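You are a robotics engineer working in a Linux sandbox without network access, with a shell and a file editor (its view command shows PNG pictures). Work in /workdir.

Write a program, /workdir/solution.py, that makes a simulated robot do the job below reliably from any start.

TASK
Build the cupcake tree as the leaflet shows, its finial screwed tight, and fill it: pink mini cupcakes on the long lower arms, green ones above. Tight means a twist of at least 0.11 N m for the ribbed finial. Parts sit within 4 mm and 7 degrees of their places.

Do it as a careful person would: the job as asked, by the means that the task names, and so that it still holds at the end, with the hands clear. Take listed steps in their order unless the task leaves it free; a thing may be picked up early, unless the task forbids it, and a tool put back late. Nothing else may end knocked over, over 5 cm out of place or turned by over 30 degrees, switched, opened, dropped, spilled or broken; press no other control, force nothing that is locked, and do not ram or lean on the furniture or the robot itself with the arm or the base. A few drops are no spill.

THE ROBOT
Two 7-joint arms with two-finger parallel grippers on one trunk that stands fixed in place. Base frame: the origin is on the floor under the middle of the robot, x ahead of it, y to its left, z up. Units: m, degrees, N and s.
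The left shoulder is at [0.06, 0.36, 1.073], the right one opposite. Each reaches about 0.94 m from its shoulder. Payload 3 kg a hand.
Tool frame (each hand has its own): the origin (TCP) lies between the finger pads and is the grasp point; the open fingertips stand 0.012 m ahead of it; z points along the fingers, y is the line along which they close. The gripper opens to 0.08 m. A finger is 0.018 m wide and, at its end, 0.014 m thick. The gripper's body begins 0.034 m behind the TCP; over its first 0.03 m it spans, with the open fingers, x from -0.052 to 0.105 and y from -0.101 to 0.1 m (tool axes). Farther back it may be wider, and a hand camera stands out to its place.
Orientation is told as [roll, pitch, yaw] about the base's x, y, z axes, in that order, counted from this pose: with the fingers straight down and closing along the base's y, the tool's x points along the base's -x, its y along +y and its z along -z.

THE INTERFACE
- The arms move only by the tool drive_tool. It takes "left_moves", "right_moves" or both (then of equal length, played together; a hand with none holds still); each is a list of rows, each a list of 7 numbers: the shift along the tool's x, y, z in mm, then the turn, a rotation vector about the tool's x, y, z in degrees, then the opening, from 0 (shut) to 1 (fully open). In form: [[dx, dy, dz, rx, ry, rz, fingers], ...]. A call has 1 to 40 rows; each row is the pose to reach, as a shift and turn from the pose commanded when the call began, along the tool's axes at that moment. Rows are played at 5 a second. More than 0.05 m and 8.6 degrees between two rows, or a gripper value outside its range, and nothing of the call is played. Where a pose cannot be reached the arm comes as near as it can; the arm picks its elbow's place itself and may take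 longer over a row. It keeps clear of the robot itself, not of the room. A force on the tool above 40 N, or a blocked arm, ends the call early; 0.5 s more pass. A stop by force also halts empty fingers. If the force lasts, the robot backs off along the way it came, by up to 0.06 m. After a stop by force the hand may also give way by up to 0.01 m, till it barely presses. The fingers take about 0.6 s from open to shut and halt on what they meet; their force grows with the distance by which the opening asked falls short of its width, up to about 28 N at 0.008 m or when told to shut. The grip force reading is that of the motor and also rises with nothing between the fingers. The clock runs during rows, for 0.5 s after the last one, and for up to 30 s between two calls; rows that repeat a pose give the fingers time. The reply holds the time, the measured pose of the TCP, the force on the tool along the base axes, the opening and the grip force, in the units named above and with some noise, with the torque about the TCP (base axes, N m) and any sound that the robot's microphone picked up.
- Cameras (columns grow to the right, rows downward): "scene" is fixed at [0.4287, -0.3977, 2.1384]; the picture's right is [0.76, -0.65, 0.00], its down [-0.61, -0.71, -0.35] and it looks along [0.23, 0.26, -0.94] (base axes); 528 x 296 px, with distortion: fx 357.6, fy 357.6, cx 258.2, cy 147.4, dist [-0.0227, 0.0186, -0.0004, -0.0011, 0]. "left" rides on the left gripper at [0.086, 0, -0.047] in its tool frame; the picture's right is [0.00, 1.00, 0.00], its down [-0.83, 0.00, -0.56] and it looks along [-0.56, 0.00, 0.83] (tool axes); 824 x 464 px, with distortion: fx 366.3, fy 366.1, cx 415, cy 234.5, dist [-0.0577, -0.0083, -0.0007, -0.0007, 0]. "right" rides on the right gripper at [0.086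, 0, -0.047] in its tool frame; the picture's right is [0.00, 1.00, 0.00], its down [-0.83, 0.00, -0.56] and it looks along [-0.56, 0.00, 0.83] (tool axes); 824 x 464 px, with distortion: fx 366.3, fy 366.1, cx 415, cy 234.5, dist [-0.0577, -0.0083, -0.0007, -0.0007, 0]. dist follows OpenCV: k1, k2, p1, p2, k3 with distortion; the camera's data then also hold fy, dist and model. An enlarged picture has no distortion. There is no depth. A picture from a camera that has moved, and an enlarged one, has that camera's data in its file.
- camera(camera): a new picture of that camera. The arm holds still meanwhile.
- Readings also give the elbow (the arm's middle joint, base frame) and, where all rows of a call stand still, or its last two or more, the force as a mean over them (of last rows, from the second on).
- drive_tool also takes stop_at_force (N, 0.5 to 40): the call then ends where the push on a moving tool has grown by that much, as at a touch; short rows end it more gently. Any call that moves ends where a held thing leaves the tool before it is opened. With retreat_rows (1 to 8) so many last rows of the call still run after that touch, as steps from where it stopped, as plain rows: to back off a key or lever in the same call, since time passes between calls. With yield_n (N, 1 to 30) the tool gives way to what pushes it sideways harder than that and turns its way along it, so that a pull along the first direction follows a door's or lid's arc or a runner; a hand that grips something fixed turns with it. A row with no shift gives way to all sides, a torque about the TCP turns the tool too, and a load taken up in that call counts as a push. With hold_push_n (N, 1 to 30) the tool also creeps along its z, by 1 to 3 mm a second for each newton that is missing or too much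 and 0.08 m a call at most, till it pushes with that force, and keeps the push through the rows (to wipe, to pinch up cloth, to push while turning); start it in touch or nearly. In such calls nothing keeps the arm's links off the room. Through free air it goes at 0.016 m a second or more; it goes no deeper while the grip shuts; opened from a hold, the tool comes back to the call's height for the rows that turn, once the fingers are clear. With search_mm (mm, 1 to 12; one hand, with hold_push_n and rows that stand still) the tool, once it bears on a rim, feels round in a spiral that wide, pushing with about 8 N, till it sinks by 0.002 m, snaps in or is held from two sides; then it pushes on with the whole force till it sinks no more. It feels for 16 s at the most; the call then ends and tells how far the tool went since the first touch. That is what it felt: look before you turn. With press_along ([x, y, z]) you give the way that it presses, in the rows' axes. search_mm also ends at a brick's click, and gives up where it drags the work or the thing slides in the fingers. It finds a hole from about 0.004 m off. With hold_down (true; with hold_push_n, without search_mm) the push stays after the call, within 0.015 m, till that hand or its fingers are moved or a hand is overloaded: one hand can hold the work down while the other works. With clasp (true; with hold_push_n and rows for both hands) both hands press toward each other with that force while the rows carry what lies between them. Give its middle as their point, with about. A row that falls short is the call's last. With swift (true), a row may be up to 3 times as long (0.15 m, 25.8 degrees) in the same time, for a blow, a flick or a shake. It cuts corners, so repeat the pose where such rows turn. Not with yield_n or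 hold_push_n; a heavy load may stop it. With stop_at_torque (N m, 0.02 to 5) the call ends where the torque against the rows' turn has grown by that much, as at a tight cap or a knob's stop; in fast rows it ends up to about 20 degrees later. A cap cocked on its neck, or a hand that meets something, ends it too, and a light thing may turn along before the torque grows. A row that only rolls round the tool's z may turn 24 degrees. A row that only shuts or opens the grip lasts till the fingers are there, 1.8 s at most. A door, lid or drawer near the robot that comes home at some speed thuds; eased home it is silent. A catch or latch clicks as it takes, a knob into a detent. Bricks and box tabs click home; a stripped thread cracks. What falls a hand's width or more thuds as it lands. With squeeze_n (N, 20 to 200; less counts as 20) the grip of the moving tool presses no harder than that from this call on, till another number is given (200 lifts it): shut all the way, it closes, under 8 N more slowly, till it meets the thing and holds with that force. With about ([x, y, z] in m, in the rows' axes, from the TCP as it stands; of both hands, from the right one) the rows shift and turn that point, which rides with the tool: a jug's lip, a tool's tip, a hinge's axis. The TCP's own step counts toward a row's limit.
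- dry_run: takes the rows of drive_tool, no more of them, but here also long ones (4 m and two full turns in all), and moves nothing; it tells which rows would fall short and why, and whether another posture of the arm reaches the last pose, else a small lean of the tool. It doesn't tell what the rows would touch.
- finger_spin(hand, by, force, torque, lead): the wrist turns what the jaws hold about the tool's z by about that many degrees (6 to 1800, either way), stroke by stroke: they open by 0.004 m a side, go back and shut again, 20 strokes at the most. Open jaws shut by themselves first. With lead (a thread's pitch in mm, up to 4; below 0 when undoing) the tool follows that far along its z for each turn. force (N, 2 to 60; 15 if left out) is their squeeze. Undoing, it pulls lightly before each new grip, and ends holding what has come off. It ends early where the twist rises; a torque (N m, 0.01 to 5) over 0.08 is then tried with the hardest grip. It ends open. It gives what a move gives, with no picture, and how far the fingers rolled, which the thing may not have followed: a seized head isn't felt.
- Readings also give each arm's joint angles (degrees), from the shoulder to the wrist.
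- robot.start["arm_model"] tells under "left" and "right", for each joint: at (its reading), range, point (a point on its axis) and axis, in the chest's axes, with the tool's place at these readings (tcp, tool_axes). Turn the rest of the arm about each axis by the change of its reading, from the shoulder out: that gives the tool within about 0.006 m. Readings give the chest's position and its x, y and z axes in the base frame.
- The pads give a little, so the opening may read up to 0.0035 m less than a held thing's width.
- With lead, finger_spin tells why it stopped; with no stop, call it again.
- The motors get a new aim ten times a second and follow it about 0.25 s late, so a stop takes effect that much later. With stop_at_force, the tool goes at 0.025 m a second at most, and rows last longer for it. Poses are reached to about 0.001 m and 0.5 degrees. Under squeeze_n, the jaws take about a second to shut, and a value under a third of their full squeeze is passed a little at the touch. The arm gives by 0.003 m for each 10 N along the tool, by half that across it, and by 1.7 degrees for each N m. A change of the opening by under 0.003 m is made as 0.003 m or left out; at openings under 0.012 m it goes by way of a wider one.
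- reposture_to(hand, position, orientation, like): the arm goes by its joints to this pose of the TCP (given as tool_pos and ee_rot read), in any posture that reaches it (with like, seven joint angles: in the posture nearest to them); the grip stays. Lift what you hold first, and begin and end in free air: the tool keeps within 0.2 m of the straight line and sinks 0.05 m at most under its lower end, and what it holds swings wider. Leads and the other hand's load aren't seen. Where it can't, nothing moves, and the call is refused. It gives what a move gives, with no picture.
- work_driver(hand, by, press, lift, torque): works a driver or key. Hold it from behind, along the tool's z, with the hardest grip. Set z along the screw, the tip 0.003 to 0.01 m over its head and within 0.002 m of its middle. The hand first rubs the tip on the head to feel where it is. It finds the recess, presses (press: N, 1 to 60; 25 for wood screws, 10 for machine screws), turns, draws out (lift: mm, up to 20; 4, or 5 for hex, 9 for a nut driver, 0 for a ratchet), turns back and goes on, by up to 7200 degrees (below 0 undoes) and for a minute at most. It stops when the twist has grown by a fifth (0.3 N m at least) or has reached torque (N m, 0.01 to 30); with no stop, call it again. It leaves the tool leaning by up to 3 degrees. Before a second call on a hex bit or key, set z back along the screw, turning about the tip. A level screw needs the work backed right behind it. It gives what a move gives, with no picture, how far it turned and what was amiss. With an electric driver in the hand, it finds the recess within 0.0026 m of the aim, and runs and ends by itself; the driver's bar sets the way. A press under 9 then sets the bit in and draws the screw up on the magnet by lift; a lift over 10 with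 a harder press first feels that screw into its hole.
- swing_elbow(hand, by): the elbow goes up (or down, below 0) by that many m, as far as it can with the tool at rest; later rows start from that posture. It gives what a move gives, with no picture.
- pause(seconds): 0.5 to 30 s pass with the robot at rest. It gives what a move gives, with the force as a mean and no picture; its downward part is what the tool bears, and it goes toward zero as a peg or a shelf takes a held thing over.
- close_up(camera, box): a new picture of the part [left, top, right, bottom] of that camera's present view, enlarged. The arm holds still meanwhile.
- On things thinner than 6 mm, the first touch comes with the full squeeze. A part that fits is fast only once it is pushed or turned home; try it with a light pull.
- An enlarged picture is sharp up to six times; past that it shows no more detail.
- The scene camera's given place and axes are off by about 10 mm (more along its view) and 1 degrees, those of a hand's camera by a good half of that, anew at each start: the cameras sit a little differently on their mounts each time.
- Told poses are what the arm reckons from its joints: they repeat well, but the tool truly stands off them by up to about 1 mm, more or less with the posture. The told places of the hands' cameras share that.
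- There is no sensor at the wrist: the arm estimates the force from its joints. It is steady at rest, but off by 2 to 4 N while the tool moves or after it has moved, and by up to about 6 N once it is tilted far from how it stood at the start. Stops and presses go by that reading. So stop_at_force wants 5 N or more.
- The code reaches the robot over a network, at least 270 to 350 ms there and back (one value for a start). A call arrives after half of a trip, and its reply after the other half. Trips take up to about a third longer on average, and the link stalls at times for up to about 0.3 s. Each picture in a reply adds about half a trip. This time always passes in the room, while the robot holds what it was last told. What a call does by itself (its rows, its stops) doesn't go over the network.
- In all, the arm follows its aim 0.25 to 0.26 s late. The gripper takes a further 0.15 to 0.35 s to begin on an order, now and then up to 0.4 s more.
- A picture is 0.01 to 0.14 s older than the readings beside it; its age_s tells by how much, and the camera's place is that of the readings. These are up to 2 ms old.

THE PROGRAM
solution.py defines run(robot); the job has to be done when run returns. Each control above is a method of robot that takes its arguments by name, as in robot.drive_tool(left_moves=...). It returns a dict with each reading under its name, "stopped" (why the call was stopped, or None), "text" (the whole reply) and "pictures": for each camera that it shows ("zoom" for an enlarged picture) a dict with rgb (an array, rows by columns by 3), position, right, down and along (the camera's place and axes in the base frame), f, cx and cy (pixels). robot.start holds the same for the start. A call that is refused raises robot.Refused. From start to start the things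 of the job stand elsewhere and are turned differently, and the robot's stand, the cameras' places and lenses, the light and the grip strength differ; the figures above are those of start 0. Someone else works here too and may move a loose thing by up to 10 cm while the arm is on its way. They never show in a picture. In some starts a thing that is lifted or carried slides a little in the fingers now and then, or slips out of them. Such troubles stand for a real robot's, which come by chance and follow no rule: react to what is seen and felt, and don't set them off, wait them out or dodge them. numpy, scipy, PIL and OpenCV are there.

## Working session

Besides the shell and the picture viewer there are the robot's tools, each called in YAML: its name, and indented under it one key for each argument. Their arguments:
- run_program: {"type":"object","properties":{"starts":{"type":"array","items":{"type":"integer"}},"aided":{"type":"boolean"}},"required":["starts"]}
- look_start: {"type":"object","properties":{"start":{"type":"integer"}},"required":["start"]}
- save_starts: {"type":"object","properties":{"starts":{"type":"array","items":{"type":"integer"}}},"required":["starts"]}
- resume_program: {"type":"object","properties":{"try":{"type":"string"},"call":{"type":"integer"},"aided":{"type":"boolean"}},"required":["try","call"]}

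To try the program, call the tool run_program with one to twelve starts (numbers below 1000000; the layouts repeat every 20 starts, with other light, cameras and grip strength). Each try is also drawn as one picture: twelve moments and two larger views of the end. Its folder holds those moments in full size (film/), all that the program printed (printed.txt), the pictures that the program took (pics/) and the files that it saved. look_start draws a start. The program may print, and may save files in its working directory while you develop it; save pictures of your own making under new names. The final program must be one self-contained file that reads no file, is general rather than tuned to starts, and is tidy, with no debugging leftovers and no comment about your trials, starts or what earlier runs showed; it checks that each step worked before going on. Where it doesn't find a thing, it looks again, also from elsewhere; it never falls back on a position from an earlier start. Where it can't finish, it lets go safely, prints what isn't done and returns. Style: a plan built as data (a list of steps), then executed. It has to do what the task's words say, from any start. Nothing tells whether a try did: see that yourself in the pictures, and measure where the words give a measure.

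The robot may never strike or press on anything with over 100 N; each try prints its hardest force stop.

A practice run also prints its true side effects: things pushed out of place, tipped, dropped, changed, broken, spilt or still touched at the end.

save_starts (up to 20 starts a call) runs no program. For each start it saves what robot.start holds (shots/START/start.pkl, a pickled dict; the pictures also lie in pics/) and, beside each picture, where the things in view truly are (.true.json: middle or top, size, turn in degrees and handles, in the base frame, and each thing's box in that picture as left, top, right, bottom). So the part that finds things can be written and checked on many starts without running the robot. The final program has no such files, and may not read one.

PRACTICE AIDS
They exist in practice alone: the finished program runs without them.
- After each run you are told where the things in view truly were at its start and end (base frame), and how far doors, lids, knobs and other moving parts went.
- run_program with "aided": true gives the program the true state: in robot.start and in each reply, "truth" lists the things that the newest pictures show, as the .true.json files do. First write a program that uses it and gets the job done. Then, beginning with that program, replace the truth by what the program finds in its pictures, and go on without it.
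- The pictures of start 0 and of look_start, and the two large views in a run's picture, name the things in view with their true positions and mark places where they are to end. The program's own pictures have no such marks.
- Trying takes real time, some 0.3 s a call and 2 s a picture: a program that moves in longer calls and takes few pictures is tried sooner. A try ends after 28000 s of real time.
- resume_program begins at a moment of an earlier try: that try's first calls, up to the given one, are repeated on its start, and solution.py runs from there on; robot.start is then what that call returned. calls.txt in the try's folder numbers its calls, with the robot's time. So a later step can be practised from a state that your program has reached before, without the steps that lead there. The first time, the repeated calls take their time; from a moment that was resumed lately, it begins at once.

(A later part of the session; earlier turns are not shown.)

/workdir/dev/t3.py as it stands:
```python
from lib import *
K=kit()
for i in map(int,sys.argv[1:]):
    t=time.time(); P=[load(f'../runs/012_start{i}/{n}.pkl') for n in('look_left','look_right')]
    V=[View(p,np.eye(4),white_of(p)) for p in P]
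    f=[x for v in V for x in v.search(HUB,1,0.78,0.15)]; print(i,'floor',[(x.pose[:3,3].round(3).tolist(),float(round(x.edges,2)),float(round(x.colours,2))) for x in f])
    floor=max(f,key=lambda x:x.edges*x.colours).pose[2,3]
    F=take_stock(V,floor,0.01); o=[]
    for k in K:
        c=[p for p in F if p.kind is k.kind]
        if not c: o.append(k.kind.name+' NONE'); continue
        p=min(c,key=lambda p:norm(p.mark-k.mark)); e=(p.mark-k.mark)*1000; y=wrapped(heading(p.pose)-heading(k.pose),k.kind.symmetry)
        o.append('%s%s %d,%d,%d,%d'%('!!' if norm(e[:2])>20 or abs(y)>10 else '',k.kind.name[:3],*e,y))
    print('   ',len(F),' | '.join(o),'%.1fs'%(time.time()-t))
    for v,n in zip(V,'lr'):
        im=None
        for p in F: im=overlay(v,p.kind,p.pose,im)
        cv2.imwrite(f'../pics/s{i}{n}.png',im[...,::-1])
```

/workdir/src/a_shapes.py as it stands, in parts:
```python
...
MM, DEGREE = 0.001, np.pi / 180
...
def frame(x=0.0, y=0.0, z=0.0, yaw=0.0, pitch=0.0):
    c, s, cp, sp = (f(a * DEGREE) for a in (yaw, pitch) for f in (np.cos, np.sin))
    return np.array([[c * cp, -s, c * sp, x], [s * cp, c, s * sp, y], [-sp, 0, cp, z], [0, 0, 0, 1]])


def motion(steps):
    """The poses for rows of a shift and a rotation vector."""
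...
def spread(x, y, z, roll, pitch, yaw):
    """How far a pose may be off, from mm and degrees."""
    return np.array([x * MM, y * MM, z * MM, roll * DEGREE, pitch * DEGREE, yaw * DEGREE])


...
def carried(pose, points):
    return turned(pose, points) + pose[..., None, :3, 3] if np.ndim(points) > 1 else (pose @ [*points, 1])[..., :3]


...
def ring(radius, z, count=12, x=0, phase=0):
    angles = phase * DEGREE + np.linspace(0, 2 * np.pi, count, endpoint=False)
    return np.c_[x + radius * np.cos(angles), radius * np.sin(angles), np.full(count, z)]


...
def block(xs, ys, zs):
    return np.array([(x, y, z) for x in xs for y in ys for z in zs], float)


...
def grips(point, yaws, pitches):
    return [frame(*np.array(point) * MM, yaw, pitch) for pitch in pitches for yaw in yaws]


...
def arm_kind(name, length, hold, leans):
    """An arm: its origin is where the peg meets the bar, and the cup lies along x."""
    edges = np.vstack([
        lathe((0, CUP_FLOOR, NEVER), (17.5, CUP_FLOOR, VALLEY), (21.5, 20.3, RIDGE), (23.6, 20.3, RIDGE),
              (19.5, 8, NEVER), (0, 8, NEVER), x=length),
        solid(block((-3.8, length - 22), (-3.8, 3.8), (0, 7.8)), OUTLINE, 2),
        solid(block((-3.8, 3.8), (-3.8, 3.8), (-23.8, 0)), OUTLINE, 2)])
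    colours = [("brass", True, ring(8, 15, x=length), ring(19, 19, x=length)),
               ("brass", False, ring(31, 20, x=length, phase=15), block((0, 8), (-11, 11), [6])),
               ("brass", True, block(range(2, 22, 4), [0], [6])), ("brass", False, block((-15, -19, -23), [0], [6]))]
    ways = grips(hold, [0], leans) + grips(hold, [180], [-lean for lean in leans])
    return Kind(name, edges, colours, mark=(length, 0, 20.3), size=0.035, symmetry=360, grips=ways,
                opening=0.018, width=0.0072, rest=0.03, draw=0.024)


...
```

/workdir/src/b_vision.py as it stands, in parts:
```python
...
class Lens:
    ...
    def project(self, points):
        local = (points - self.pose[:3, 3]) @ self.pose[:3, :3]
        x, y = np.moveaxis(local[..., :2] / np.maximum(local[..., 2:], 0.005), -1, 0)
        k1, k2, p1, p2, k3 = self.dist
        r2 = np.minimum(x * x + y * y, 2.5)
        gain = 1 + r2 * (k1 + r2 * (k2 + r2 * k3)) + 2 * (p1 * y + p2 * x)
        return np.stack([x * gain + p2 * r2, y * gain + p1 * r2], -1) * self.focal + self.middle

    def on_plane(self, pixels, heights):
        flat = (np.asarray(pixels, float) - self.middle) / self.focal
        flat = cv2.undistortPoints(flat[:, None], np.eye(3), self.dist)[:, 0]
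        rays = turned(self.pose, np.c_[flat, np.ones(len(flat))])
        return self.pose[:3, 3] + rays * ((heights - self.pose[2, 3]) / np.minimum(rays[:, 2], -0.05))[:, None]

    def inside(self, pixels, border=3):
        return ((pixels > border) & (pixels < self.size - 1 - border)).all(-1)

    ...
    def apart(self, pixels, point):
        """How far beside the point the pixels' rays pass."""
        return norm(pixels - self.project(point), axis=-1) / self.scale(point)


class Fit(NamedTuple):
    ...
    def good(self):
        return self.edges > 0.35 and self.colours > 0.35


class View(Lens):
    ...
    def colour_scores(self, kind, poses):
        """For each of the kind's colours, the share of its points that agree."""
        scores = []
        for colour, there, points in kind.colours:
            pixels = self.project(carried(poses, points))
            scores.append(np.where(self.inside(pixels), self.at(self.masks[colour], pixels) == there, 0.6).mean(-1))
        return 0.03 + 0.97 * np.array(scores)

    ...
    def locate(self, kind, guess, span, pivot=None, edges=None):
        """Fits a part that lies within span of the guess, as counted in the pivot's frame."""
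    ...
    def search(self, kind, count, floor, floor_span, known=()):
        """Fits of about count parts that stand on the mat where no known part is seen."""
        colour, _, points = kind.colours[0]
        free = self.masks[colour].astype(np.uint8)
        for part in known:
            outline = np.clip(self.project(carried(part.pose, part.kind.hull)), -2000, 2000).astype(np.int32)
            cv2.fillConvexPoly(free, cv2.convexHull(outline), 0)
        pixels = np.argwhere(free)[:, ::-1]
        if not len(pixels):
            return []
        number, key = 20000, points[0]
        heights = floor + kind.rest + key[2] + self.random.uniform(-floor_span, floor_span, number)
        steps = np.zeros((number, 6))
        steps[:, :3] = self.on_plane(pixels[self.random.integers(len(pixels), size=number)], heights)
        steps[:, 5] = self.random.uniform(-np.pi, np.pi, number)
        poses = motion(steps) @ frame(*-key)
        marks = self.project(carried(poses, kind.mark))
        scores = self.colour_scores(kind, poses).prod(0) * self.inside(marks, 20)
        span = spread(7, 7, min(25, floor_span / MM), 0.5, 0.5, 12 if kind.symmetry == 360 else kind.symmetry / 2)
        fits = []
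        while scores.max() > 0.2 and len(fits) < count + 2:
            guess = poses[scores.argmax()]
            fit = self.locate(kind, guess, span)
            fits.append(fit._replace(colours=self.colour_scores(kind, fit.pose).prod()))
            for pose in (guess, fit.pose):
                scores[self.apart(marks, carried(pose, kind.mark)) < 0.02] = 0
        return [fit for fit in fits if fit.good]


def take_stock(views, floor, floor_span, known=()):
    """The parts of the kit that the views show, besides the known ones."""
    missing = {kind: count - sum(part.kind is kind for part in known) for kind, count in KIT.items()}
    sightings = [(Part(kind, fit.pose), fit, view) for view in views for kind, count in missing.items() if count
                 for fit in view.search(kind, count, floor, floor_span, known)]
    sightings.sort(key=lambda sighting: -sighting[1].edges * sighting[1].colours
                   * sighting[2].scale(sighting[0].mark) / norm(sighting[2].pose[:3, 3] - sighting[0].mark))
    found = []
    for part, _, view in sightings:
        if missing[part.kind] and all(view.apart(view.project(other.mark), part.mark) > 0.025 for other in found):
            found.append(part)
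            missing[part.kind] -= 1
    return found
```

View /workdir/pics/m1.png

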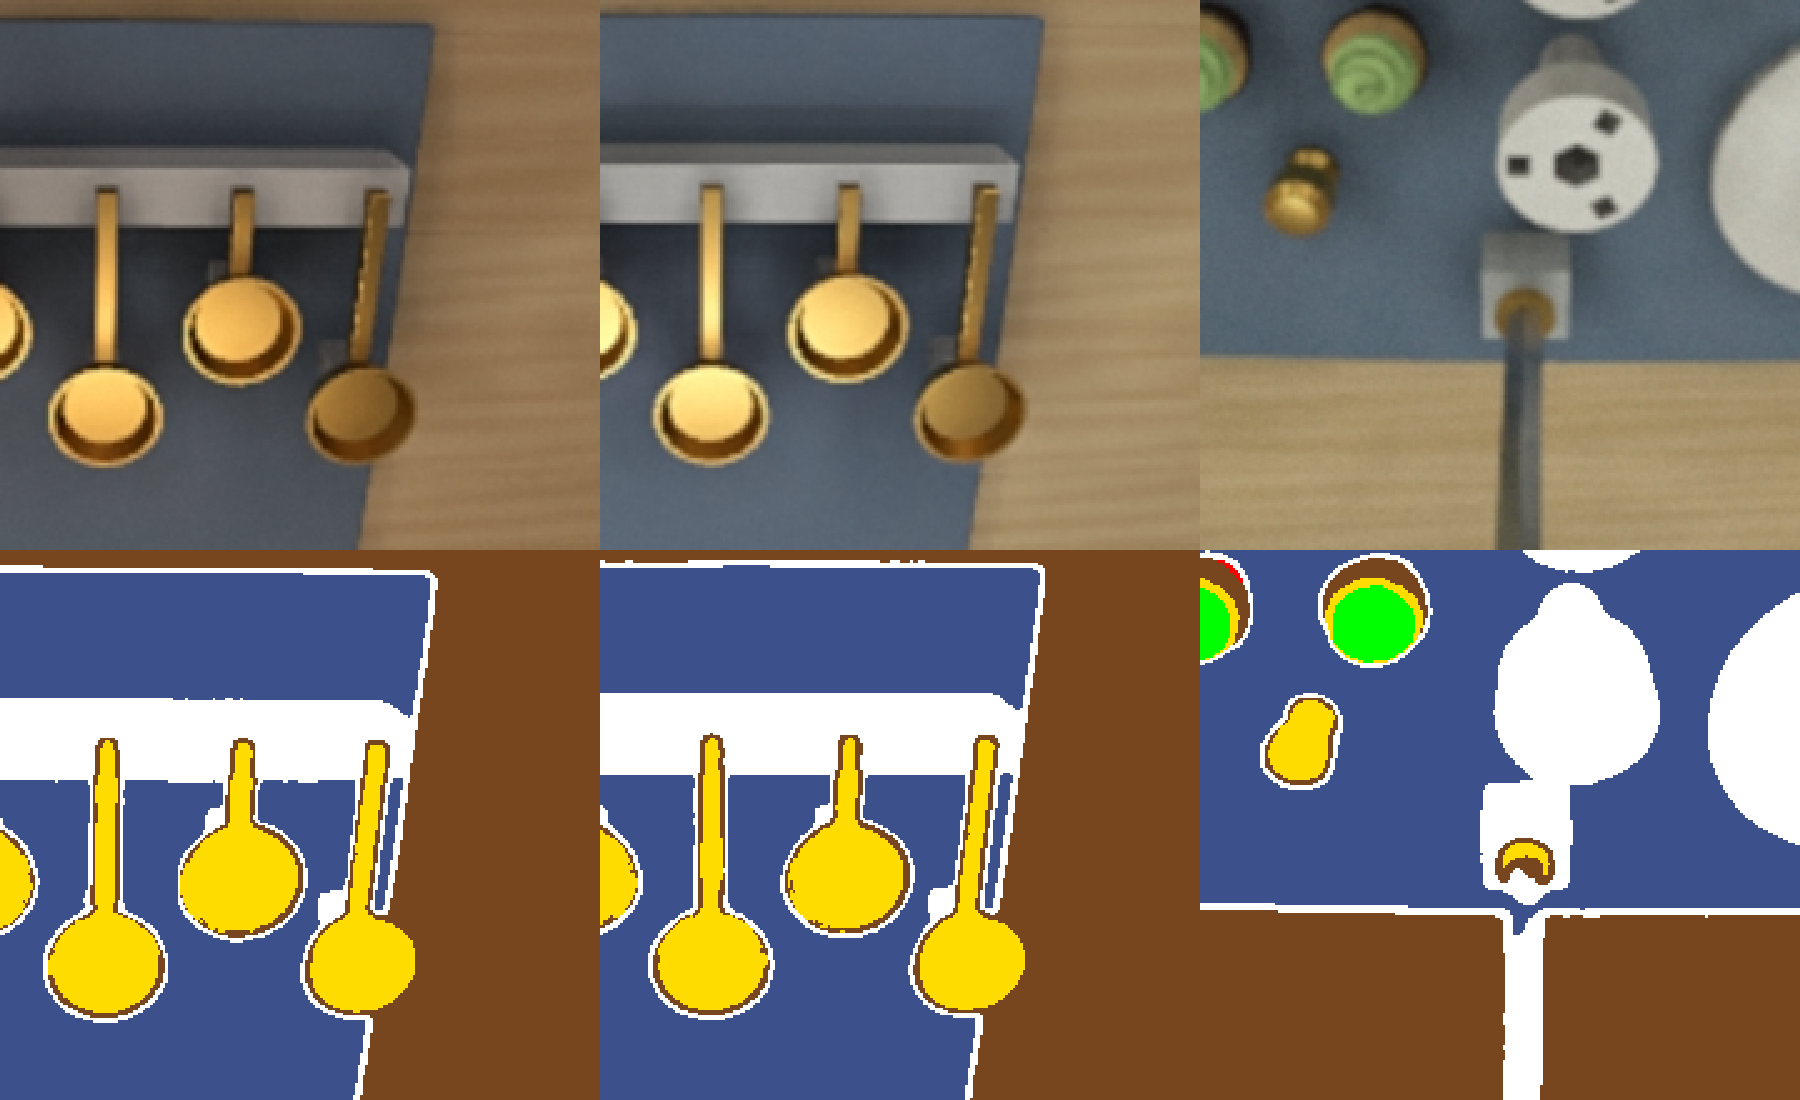

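```bash
cd /workdir; python3 - <<'E'
s=open('src/b_vision.py').read()
a=s.index('        number, key = 20000'); b=s.index('        span = spread(7, 7')
s=s[:a]+'''        number, key = 12000, points[0]
        heights = floor + kind.rest + key[2] + self.random.uniform(-floor_span, floor_span, number)
        steps = np.zeros((number, 6))
        steps[:, :3] = self.on_plane(pixels[self.random.integers(len(pixels), size=number)], heights)
        steps[:, 5] = self.random.uniform(-np.pi, np.pi, number)
        for jitter in (2, 1, 0):
            poses = motion(steps) @ frame(*-key)
            marks = self.project(carried(poses, kind.mark))
            scores = self.colour_scores(kind, poses).prod(0) * self.inside(marks, 20) + 1e-9
            steps = self.random.choice(steps, number, p=scores / scores.sum())
            steps += self.random.normal(0, jitter, steps.shape) * spread(1.5, 1.5, 0, 0, 0, 6)
'''+s[b:]
s=s.replace("self.edges > 0.35 and self.colours > 0.35","self.edges > 0.35 and self.colours > 0.2")
open('src/b_vision.py','w').write(s)
E
cd dev; python3 t3.py 2 3 4 5 > /tmp/a & python3 t3.py 6 7 8 9 > /tmp/b; wait; cat /tmp/a /tmp/b | grep -v floor
```

```text
    17 !!foo 1,-1,-10,-16 | pos 7,-2,-14,0 | hub 1,-4,-4,0 | hub 0,-3,-5,0 | fin 1,-3,-4,1 | pin 0,-3,1,0 | gre 0,-3,-2,1 | pin 7,-12,-13,2 | gre -5,1,12,0 | !!pin 9,-19,-15,-1 | gre -1,1,6,0 | sho -2,-4,-6,0 | lon 0,1,-13,0 | sho -7,-1,3,0 | lon -5,-1,0,0 | sho -3,0,-4,0 | !!lon -1,0,-6,36 10.6s
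    16 foo 4,-3,-6,1 | pos 0,-4,-1,-2 | hub 1,-3,-3,0 | hub 0,-4,-1,0 | fin 3,-5,-6,-3 | pin 4,-6,-11,0 | gre 10,-8,-14,2 | pin -1,0,7,1 | gre 0,-3,0,-1 | pin -3,3,11,-2 | gre 0,-5,-2,2 | sho 2,-3,-4,0 | lon 5,0,-8,0 | sho 0,0,-6,0 | !!lon 1,0,-6,66 | sho 2,0,-9,0 | !!lon 1,-108,-6,66 10.7s
    17 foo 6,4,-5,-2 | pos 6,0,-4,0 | hub 0,0,2,0 | hub -1,0,4,0 | fin 1,0,2,0 | pin 2,-1,-2,-1 | gre -1,1,8,1 | pin 0,1,7,0 | gre 3,-2,-1,-1 | pin -1,4,11,1 | gre -8,10,22,0 | sho -1,0,4,0 | lon -1,0,3,0 | sho 5,-6,-6,0 | lon 2,-6,0,0 | sho 4,-6,-1,-1 | !!lon 6,-6,-5,36 10.8s
    17 !!foo 1,6,-3,-13 | pos 5,2,-8,0 | hub -2,1,1,0 | hub -3,2,2,0 | fin -10,6,0,-6 | pin 0,0,-4,1 | gre -8,5,14,0 | pin -5,8,15,-2 | gre -9,8,17,-1 | pin -5,10,14,2 | gre 0,0,-3,-1 | sho -5,0,7,0 | lon 0,4,-4,0 | sho -2,4,1,0 | !!lon 1,4,-6,-67 | sho -1,3,0,0 | !!lon 0,4,-2,36 10.3s
    17 foo 9,2,-6,1 | pos 10,-2,-7,-4 | hub 1,0,2,0 | hub 0,-1,4,0 | fin -4,0,-2,-4 | pin 4,-3,-4,1 | gre 7,-4,-2,0 | pin -1,3,13,0 | gre -2,1,10,1 | pin -3,7,17,1 | gre -10,12,27,2 | sho 2,0,2,0 | lon 1,-2,3,0 | sho 2,0,-4,1 | lon 1,0,-2,0 | sho 0,0,3,0 | !!lon 4,1,-5,36 10.4s
    17 !!foo -8,21,-10,2 | pos -6,17,-12,2 | hub -11,14,-2,0 | hub -11,15,-2,0 | fin -5,15,-11,6 | pin -8,13,-7,1 | gre -3,12,-12,1 | pin -9,15,0,-2 | gre -10,15,-3,2 | !!pin -11,18,5,-1 | !!gre -15,22,10,2 | !!sho -16,15,0,0 | !!lon -15,18,-2,0 | sho 0,-2,0,1 | !!lon 5,-3,-13,67 | sho 0,-5,0,0 | !!lon -18,-90,0,41 10.5s
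    17 foo -3,7,8,-7 | pos 0,3,3,2 | hub -8,4,13,0 | hub -9,3,14,0 | fin -17,7,12,4 | pin -5,2,4,0 | gre -13,7,24,1 | pin -10,8,21,2 | gre -7,2,8,-2 | pin -13,13,27,0 | gre -9,2,10,0 | sho -1,2,9,0 | lon 1,0,2,1 | sho -1,1,9,0 | !!lon 3,0,-1,-67 | sho -1,0,10,0 | !!lon 1,1,3,36 10.6s
    17 !!foo 3,-1,-5,15 | pos 13,-2,-14,-2 | hub 3,-2,-3,0 | hub 3,-2,-3,0 | fin 9,-4,-9,6 | pin 6,-4,-7,-1 | gre 4,-2,-4,1 | pin 1,1,8,-2 | gre 3,-1,0,1 | pin 2,2,7,0 | gre 4,-3,-2,1 | sho 2,-1,-6,0 | lon 3,0,-8,0 | sho 3,-5,-5,1 | lon 2,-4,-2,0 | sho 4,-3,-6,0 | lon 5,-3,-6,0 10.9s
```

```bash
cd /workdir; python3 - <<'E'
s=open('src/b_vision.py').read()
a=s.index('        number, key = 12000'); b=s.index('def take_stock')
s=s[:a]+'''        number, key = 12000, points[0]
        heights = floor + kind.rest + key[2] + self.random.uniform(-floor_span, floor_span, number)
        places = self.on_plane(pixels[self.random.integers(len(pixels), size=number)], heights)
        poses = self.scattered(places, 0) @ frame(*-key)
        marks = self.project(carried(poses, kind.mark))
        scores = self.colour_scores(kind, poses).prod(0) * self.inside(marks, 20)
        span = spread(7, 7, min(25, floor_span / MM), 0.5, 0.5, 8 if kind.symmetry == 360 else kind.symmetry / 2)
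        fits = []
        for _ in range(count + 6):
            if scores.max() < 0.01 or len(fits) > count + 1:
                break
            spot = carried(poses[scores.argmax()], kind.mark)
            scores[self.apart(marks, spot) < 0.025] = 0
            guesses = self.scattered(np.tile(spot, (2500, 1)), 0.003) @ frame(*-kind.mark)
            agreement = self.colour_scores(kind, guesses).prod(0)
            if agreement.max() > 0.2:
                fit = self.locate(kind, guesses[agreement.argmax()], span)
                fits.append(fit._replace(colours=self.colour_scores(kind, fit.pose).prod()))
        return [fit for fit in fits if fit.good]

    def scattered(self, places, scatter):
        """Upright poses about these places, turned at random."""
        steps = np.c_[places, np.zeros((len(places), 2)), self.random.uniform(-np.pi, np.pi, len(places))]
        steps[:, :2] += self.random.normal(0, scatter, (len(places), 2))
        return motion(steps)


'''+s[b:]
open('src/b_vision.py','w').write(s)
s=open('src/a_shapes.py').read()
a=s.index('    colours = [("brass", True, ring(8, 15'); b=s.index('    ways = grips(hold')
s=s[:a]+'''    along = range(2, length - 26, 3)
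    colours = [("brass", True, ring(8, 15, x=length), ring(19, 19, x=length)),
               ("brass", False, ring(31, 20, x=length, phase=15)), ("brass", False, block((-15, -19, -23), [0], [6])),
               ("brass", True, block(along, [0], [6])), ("brass", True, block(along[:4], [0], [6])),
               ("brass", False, block(along[:5], (-11, 11), [6]))]
'''+s[b:]
open('src/a_shapes.py','w').write(s)
E
cd dev; python3 t3.py 2 3 4 5 > /tmp/a & python3 t3.py 6 7 8 9 > /tmp/b; wait; cat /tmp/a /tmp/b | grep -v floor
```

```text
    17 !!foo 6,1,-17,-15 | pos 3,-2,-10,-3 | hub 1,-4,-4,0 | hub 0,-3,-5,0 | fin 3,-4,-7,2 | pin 4,-7,-9,-1 | gre 11,-8,-16,-2 | pin 9,-15,-19,-2 | !!gre 14,-15,-18,-2 | pin 0,2,11,2 | gre 0,0,5,0 | sho -3,-6,-3,0 | lon -2,-3,-6,1 | sho -2,-2,-10,1 | lon -3,-1,-4,0 | sho -4,0,-4,0 | lon -1,1,-7,0 9.8s
    17 !!foo 9,0,-13,16 | pos 8,-5,-12,0 | hub 1,-3,-3,0 | hub 0,-4,-2,0 | fin -8,-1,-2,-4 | pin 4,-6,-10,-1 | gre 7,-7,-8,-2 | pin 6,-11,-13,1 | gre 2,-6,-6,0 | pin -1,0,4,-2 | gre -4,1,8,-1 | sho 0,0,-4,0 | lon -1,0,-3,0 | sho 1,-1,-9,0 | lon 0,0,-4,0 | sho 0,0,-3,0 | lon 4,1,-8,0 9.9s
    17 foo 4,3,-2,-2 | pos 6,0,-4,-3 | hub 0,0,3,0 | hub -1,0,4,0 | fin -1,1,6,3 | pin 0,0,2,-1 | gre -2,2,9,1 | pin 0,0,4,-1 | gre 0,0,3,-2 | pin -2,4,12,1 | gre 0,-1,2,1 | sho -1,0,4,0 | lon -2,0,4,0 | sho 4,-6,-3,0 | lon 1,-6,3,0 | sho 2,-7,2,0 | lon 5,-6,-3,0 10.2s
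    16 foo -4,2,4,7 | pos 6,2,-9,0 | hub -3,1,2,0 | hub -2,2,1,0 | fin -9,5,-1,-4 | pin 0,0,-4,-2 | gre -3,3,7,2 | pin -4,5,9,0 | gre -1,1,-1,-2 | pin -6,10,15,1 | gre -5,7,8,-1 | sho -3,4,2,0 | lon -4,3,4,0 | sho -2,4,2,0 | lon -1,3,0,0 | !!sho -2,-103,2,0 | lon -1,3,-1,0 9.9s
    17 !!foo 9,2,-6,-10 | pos -1,-1,5,-3 | hub 1,0,2,0 | hub 1,-1,2,0 | fin 3,-2,0,2 | pin 1,-1,3,0 | gre 10,-5,-8,1 | pin 5,-7,-6,1 | gre 0,-1,3,1 | pin -3,6,16,0 | gre -9,10,25,0 | sho 4,3,-2,0 | lon 2,0,1,0 | sho 3,1,0,1 | lon 0,0,0,0 | sho 0,0,2,0 | lon 5,2,-6,0 9.9s
    17 !!foo -11,19,-7,28 | pos -5,17,-13,0 | hub -11,14,-2,0 | !!hub -12,15,-1,0 | fin -5,14,-12,-4 | pin -8,13,-6,0 | !!gre -13,16,4,-2 | pin -5,9,-12,-1 | gre -9,15,-4,1 | pin -4,2,-13,1 | !!gre -14,21,8,1 | !!sho -17,12,3,0 | !!lon -16,17,-1,0 | sho 0,-2,-1,0 | lon 0,-4,-3,0 | sho 3,-3,-10,0 | lon 2,-3,-7,0 9.8s
    17 foo -1,8,6,-7 | pos 0,3,3,0 | hub -8,4,13,0 | hub -10,3,15,0 | fin -10,4,14,1 | pin -6,2,7,1 | gre -15,7,27,0 | pin -10,7,20,-1 | gre -13,7,22,0 | pin -4,-7,3,1 | gre -7,0,7,0 | sho -9,1,19,0 | lon -6,6,14,0 | sho -1,1,10,0 | lon 0,0,4,0 | sho 0,0,4,0 | lon 1,1,4,0 9.5s
    17 foo -1,-4,1,7 | pos 6,-1,-7,0 | hub 3,-2,-4,0 | hub 3,-2,-3,0 | fin 4,-2,-4,3 | pin 8,-5,-13,0 | gre -2,0,10,-2 | pin 2,1,6,2 | gre 5,-3,-5,-1 | !!pin 10,-17,-13,1 | gre 13,-14,-11,1 | sho 3,0,-7,0 | lon 2,-4,-2,0 | sho 0,-4,2,0 | lon 3,-4,-4,0 | sho 5,-3,-9,0 | lon 5,-2,-7,0 10.3s
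```

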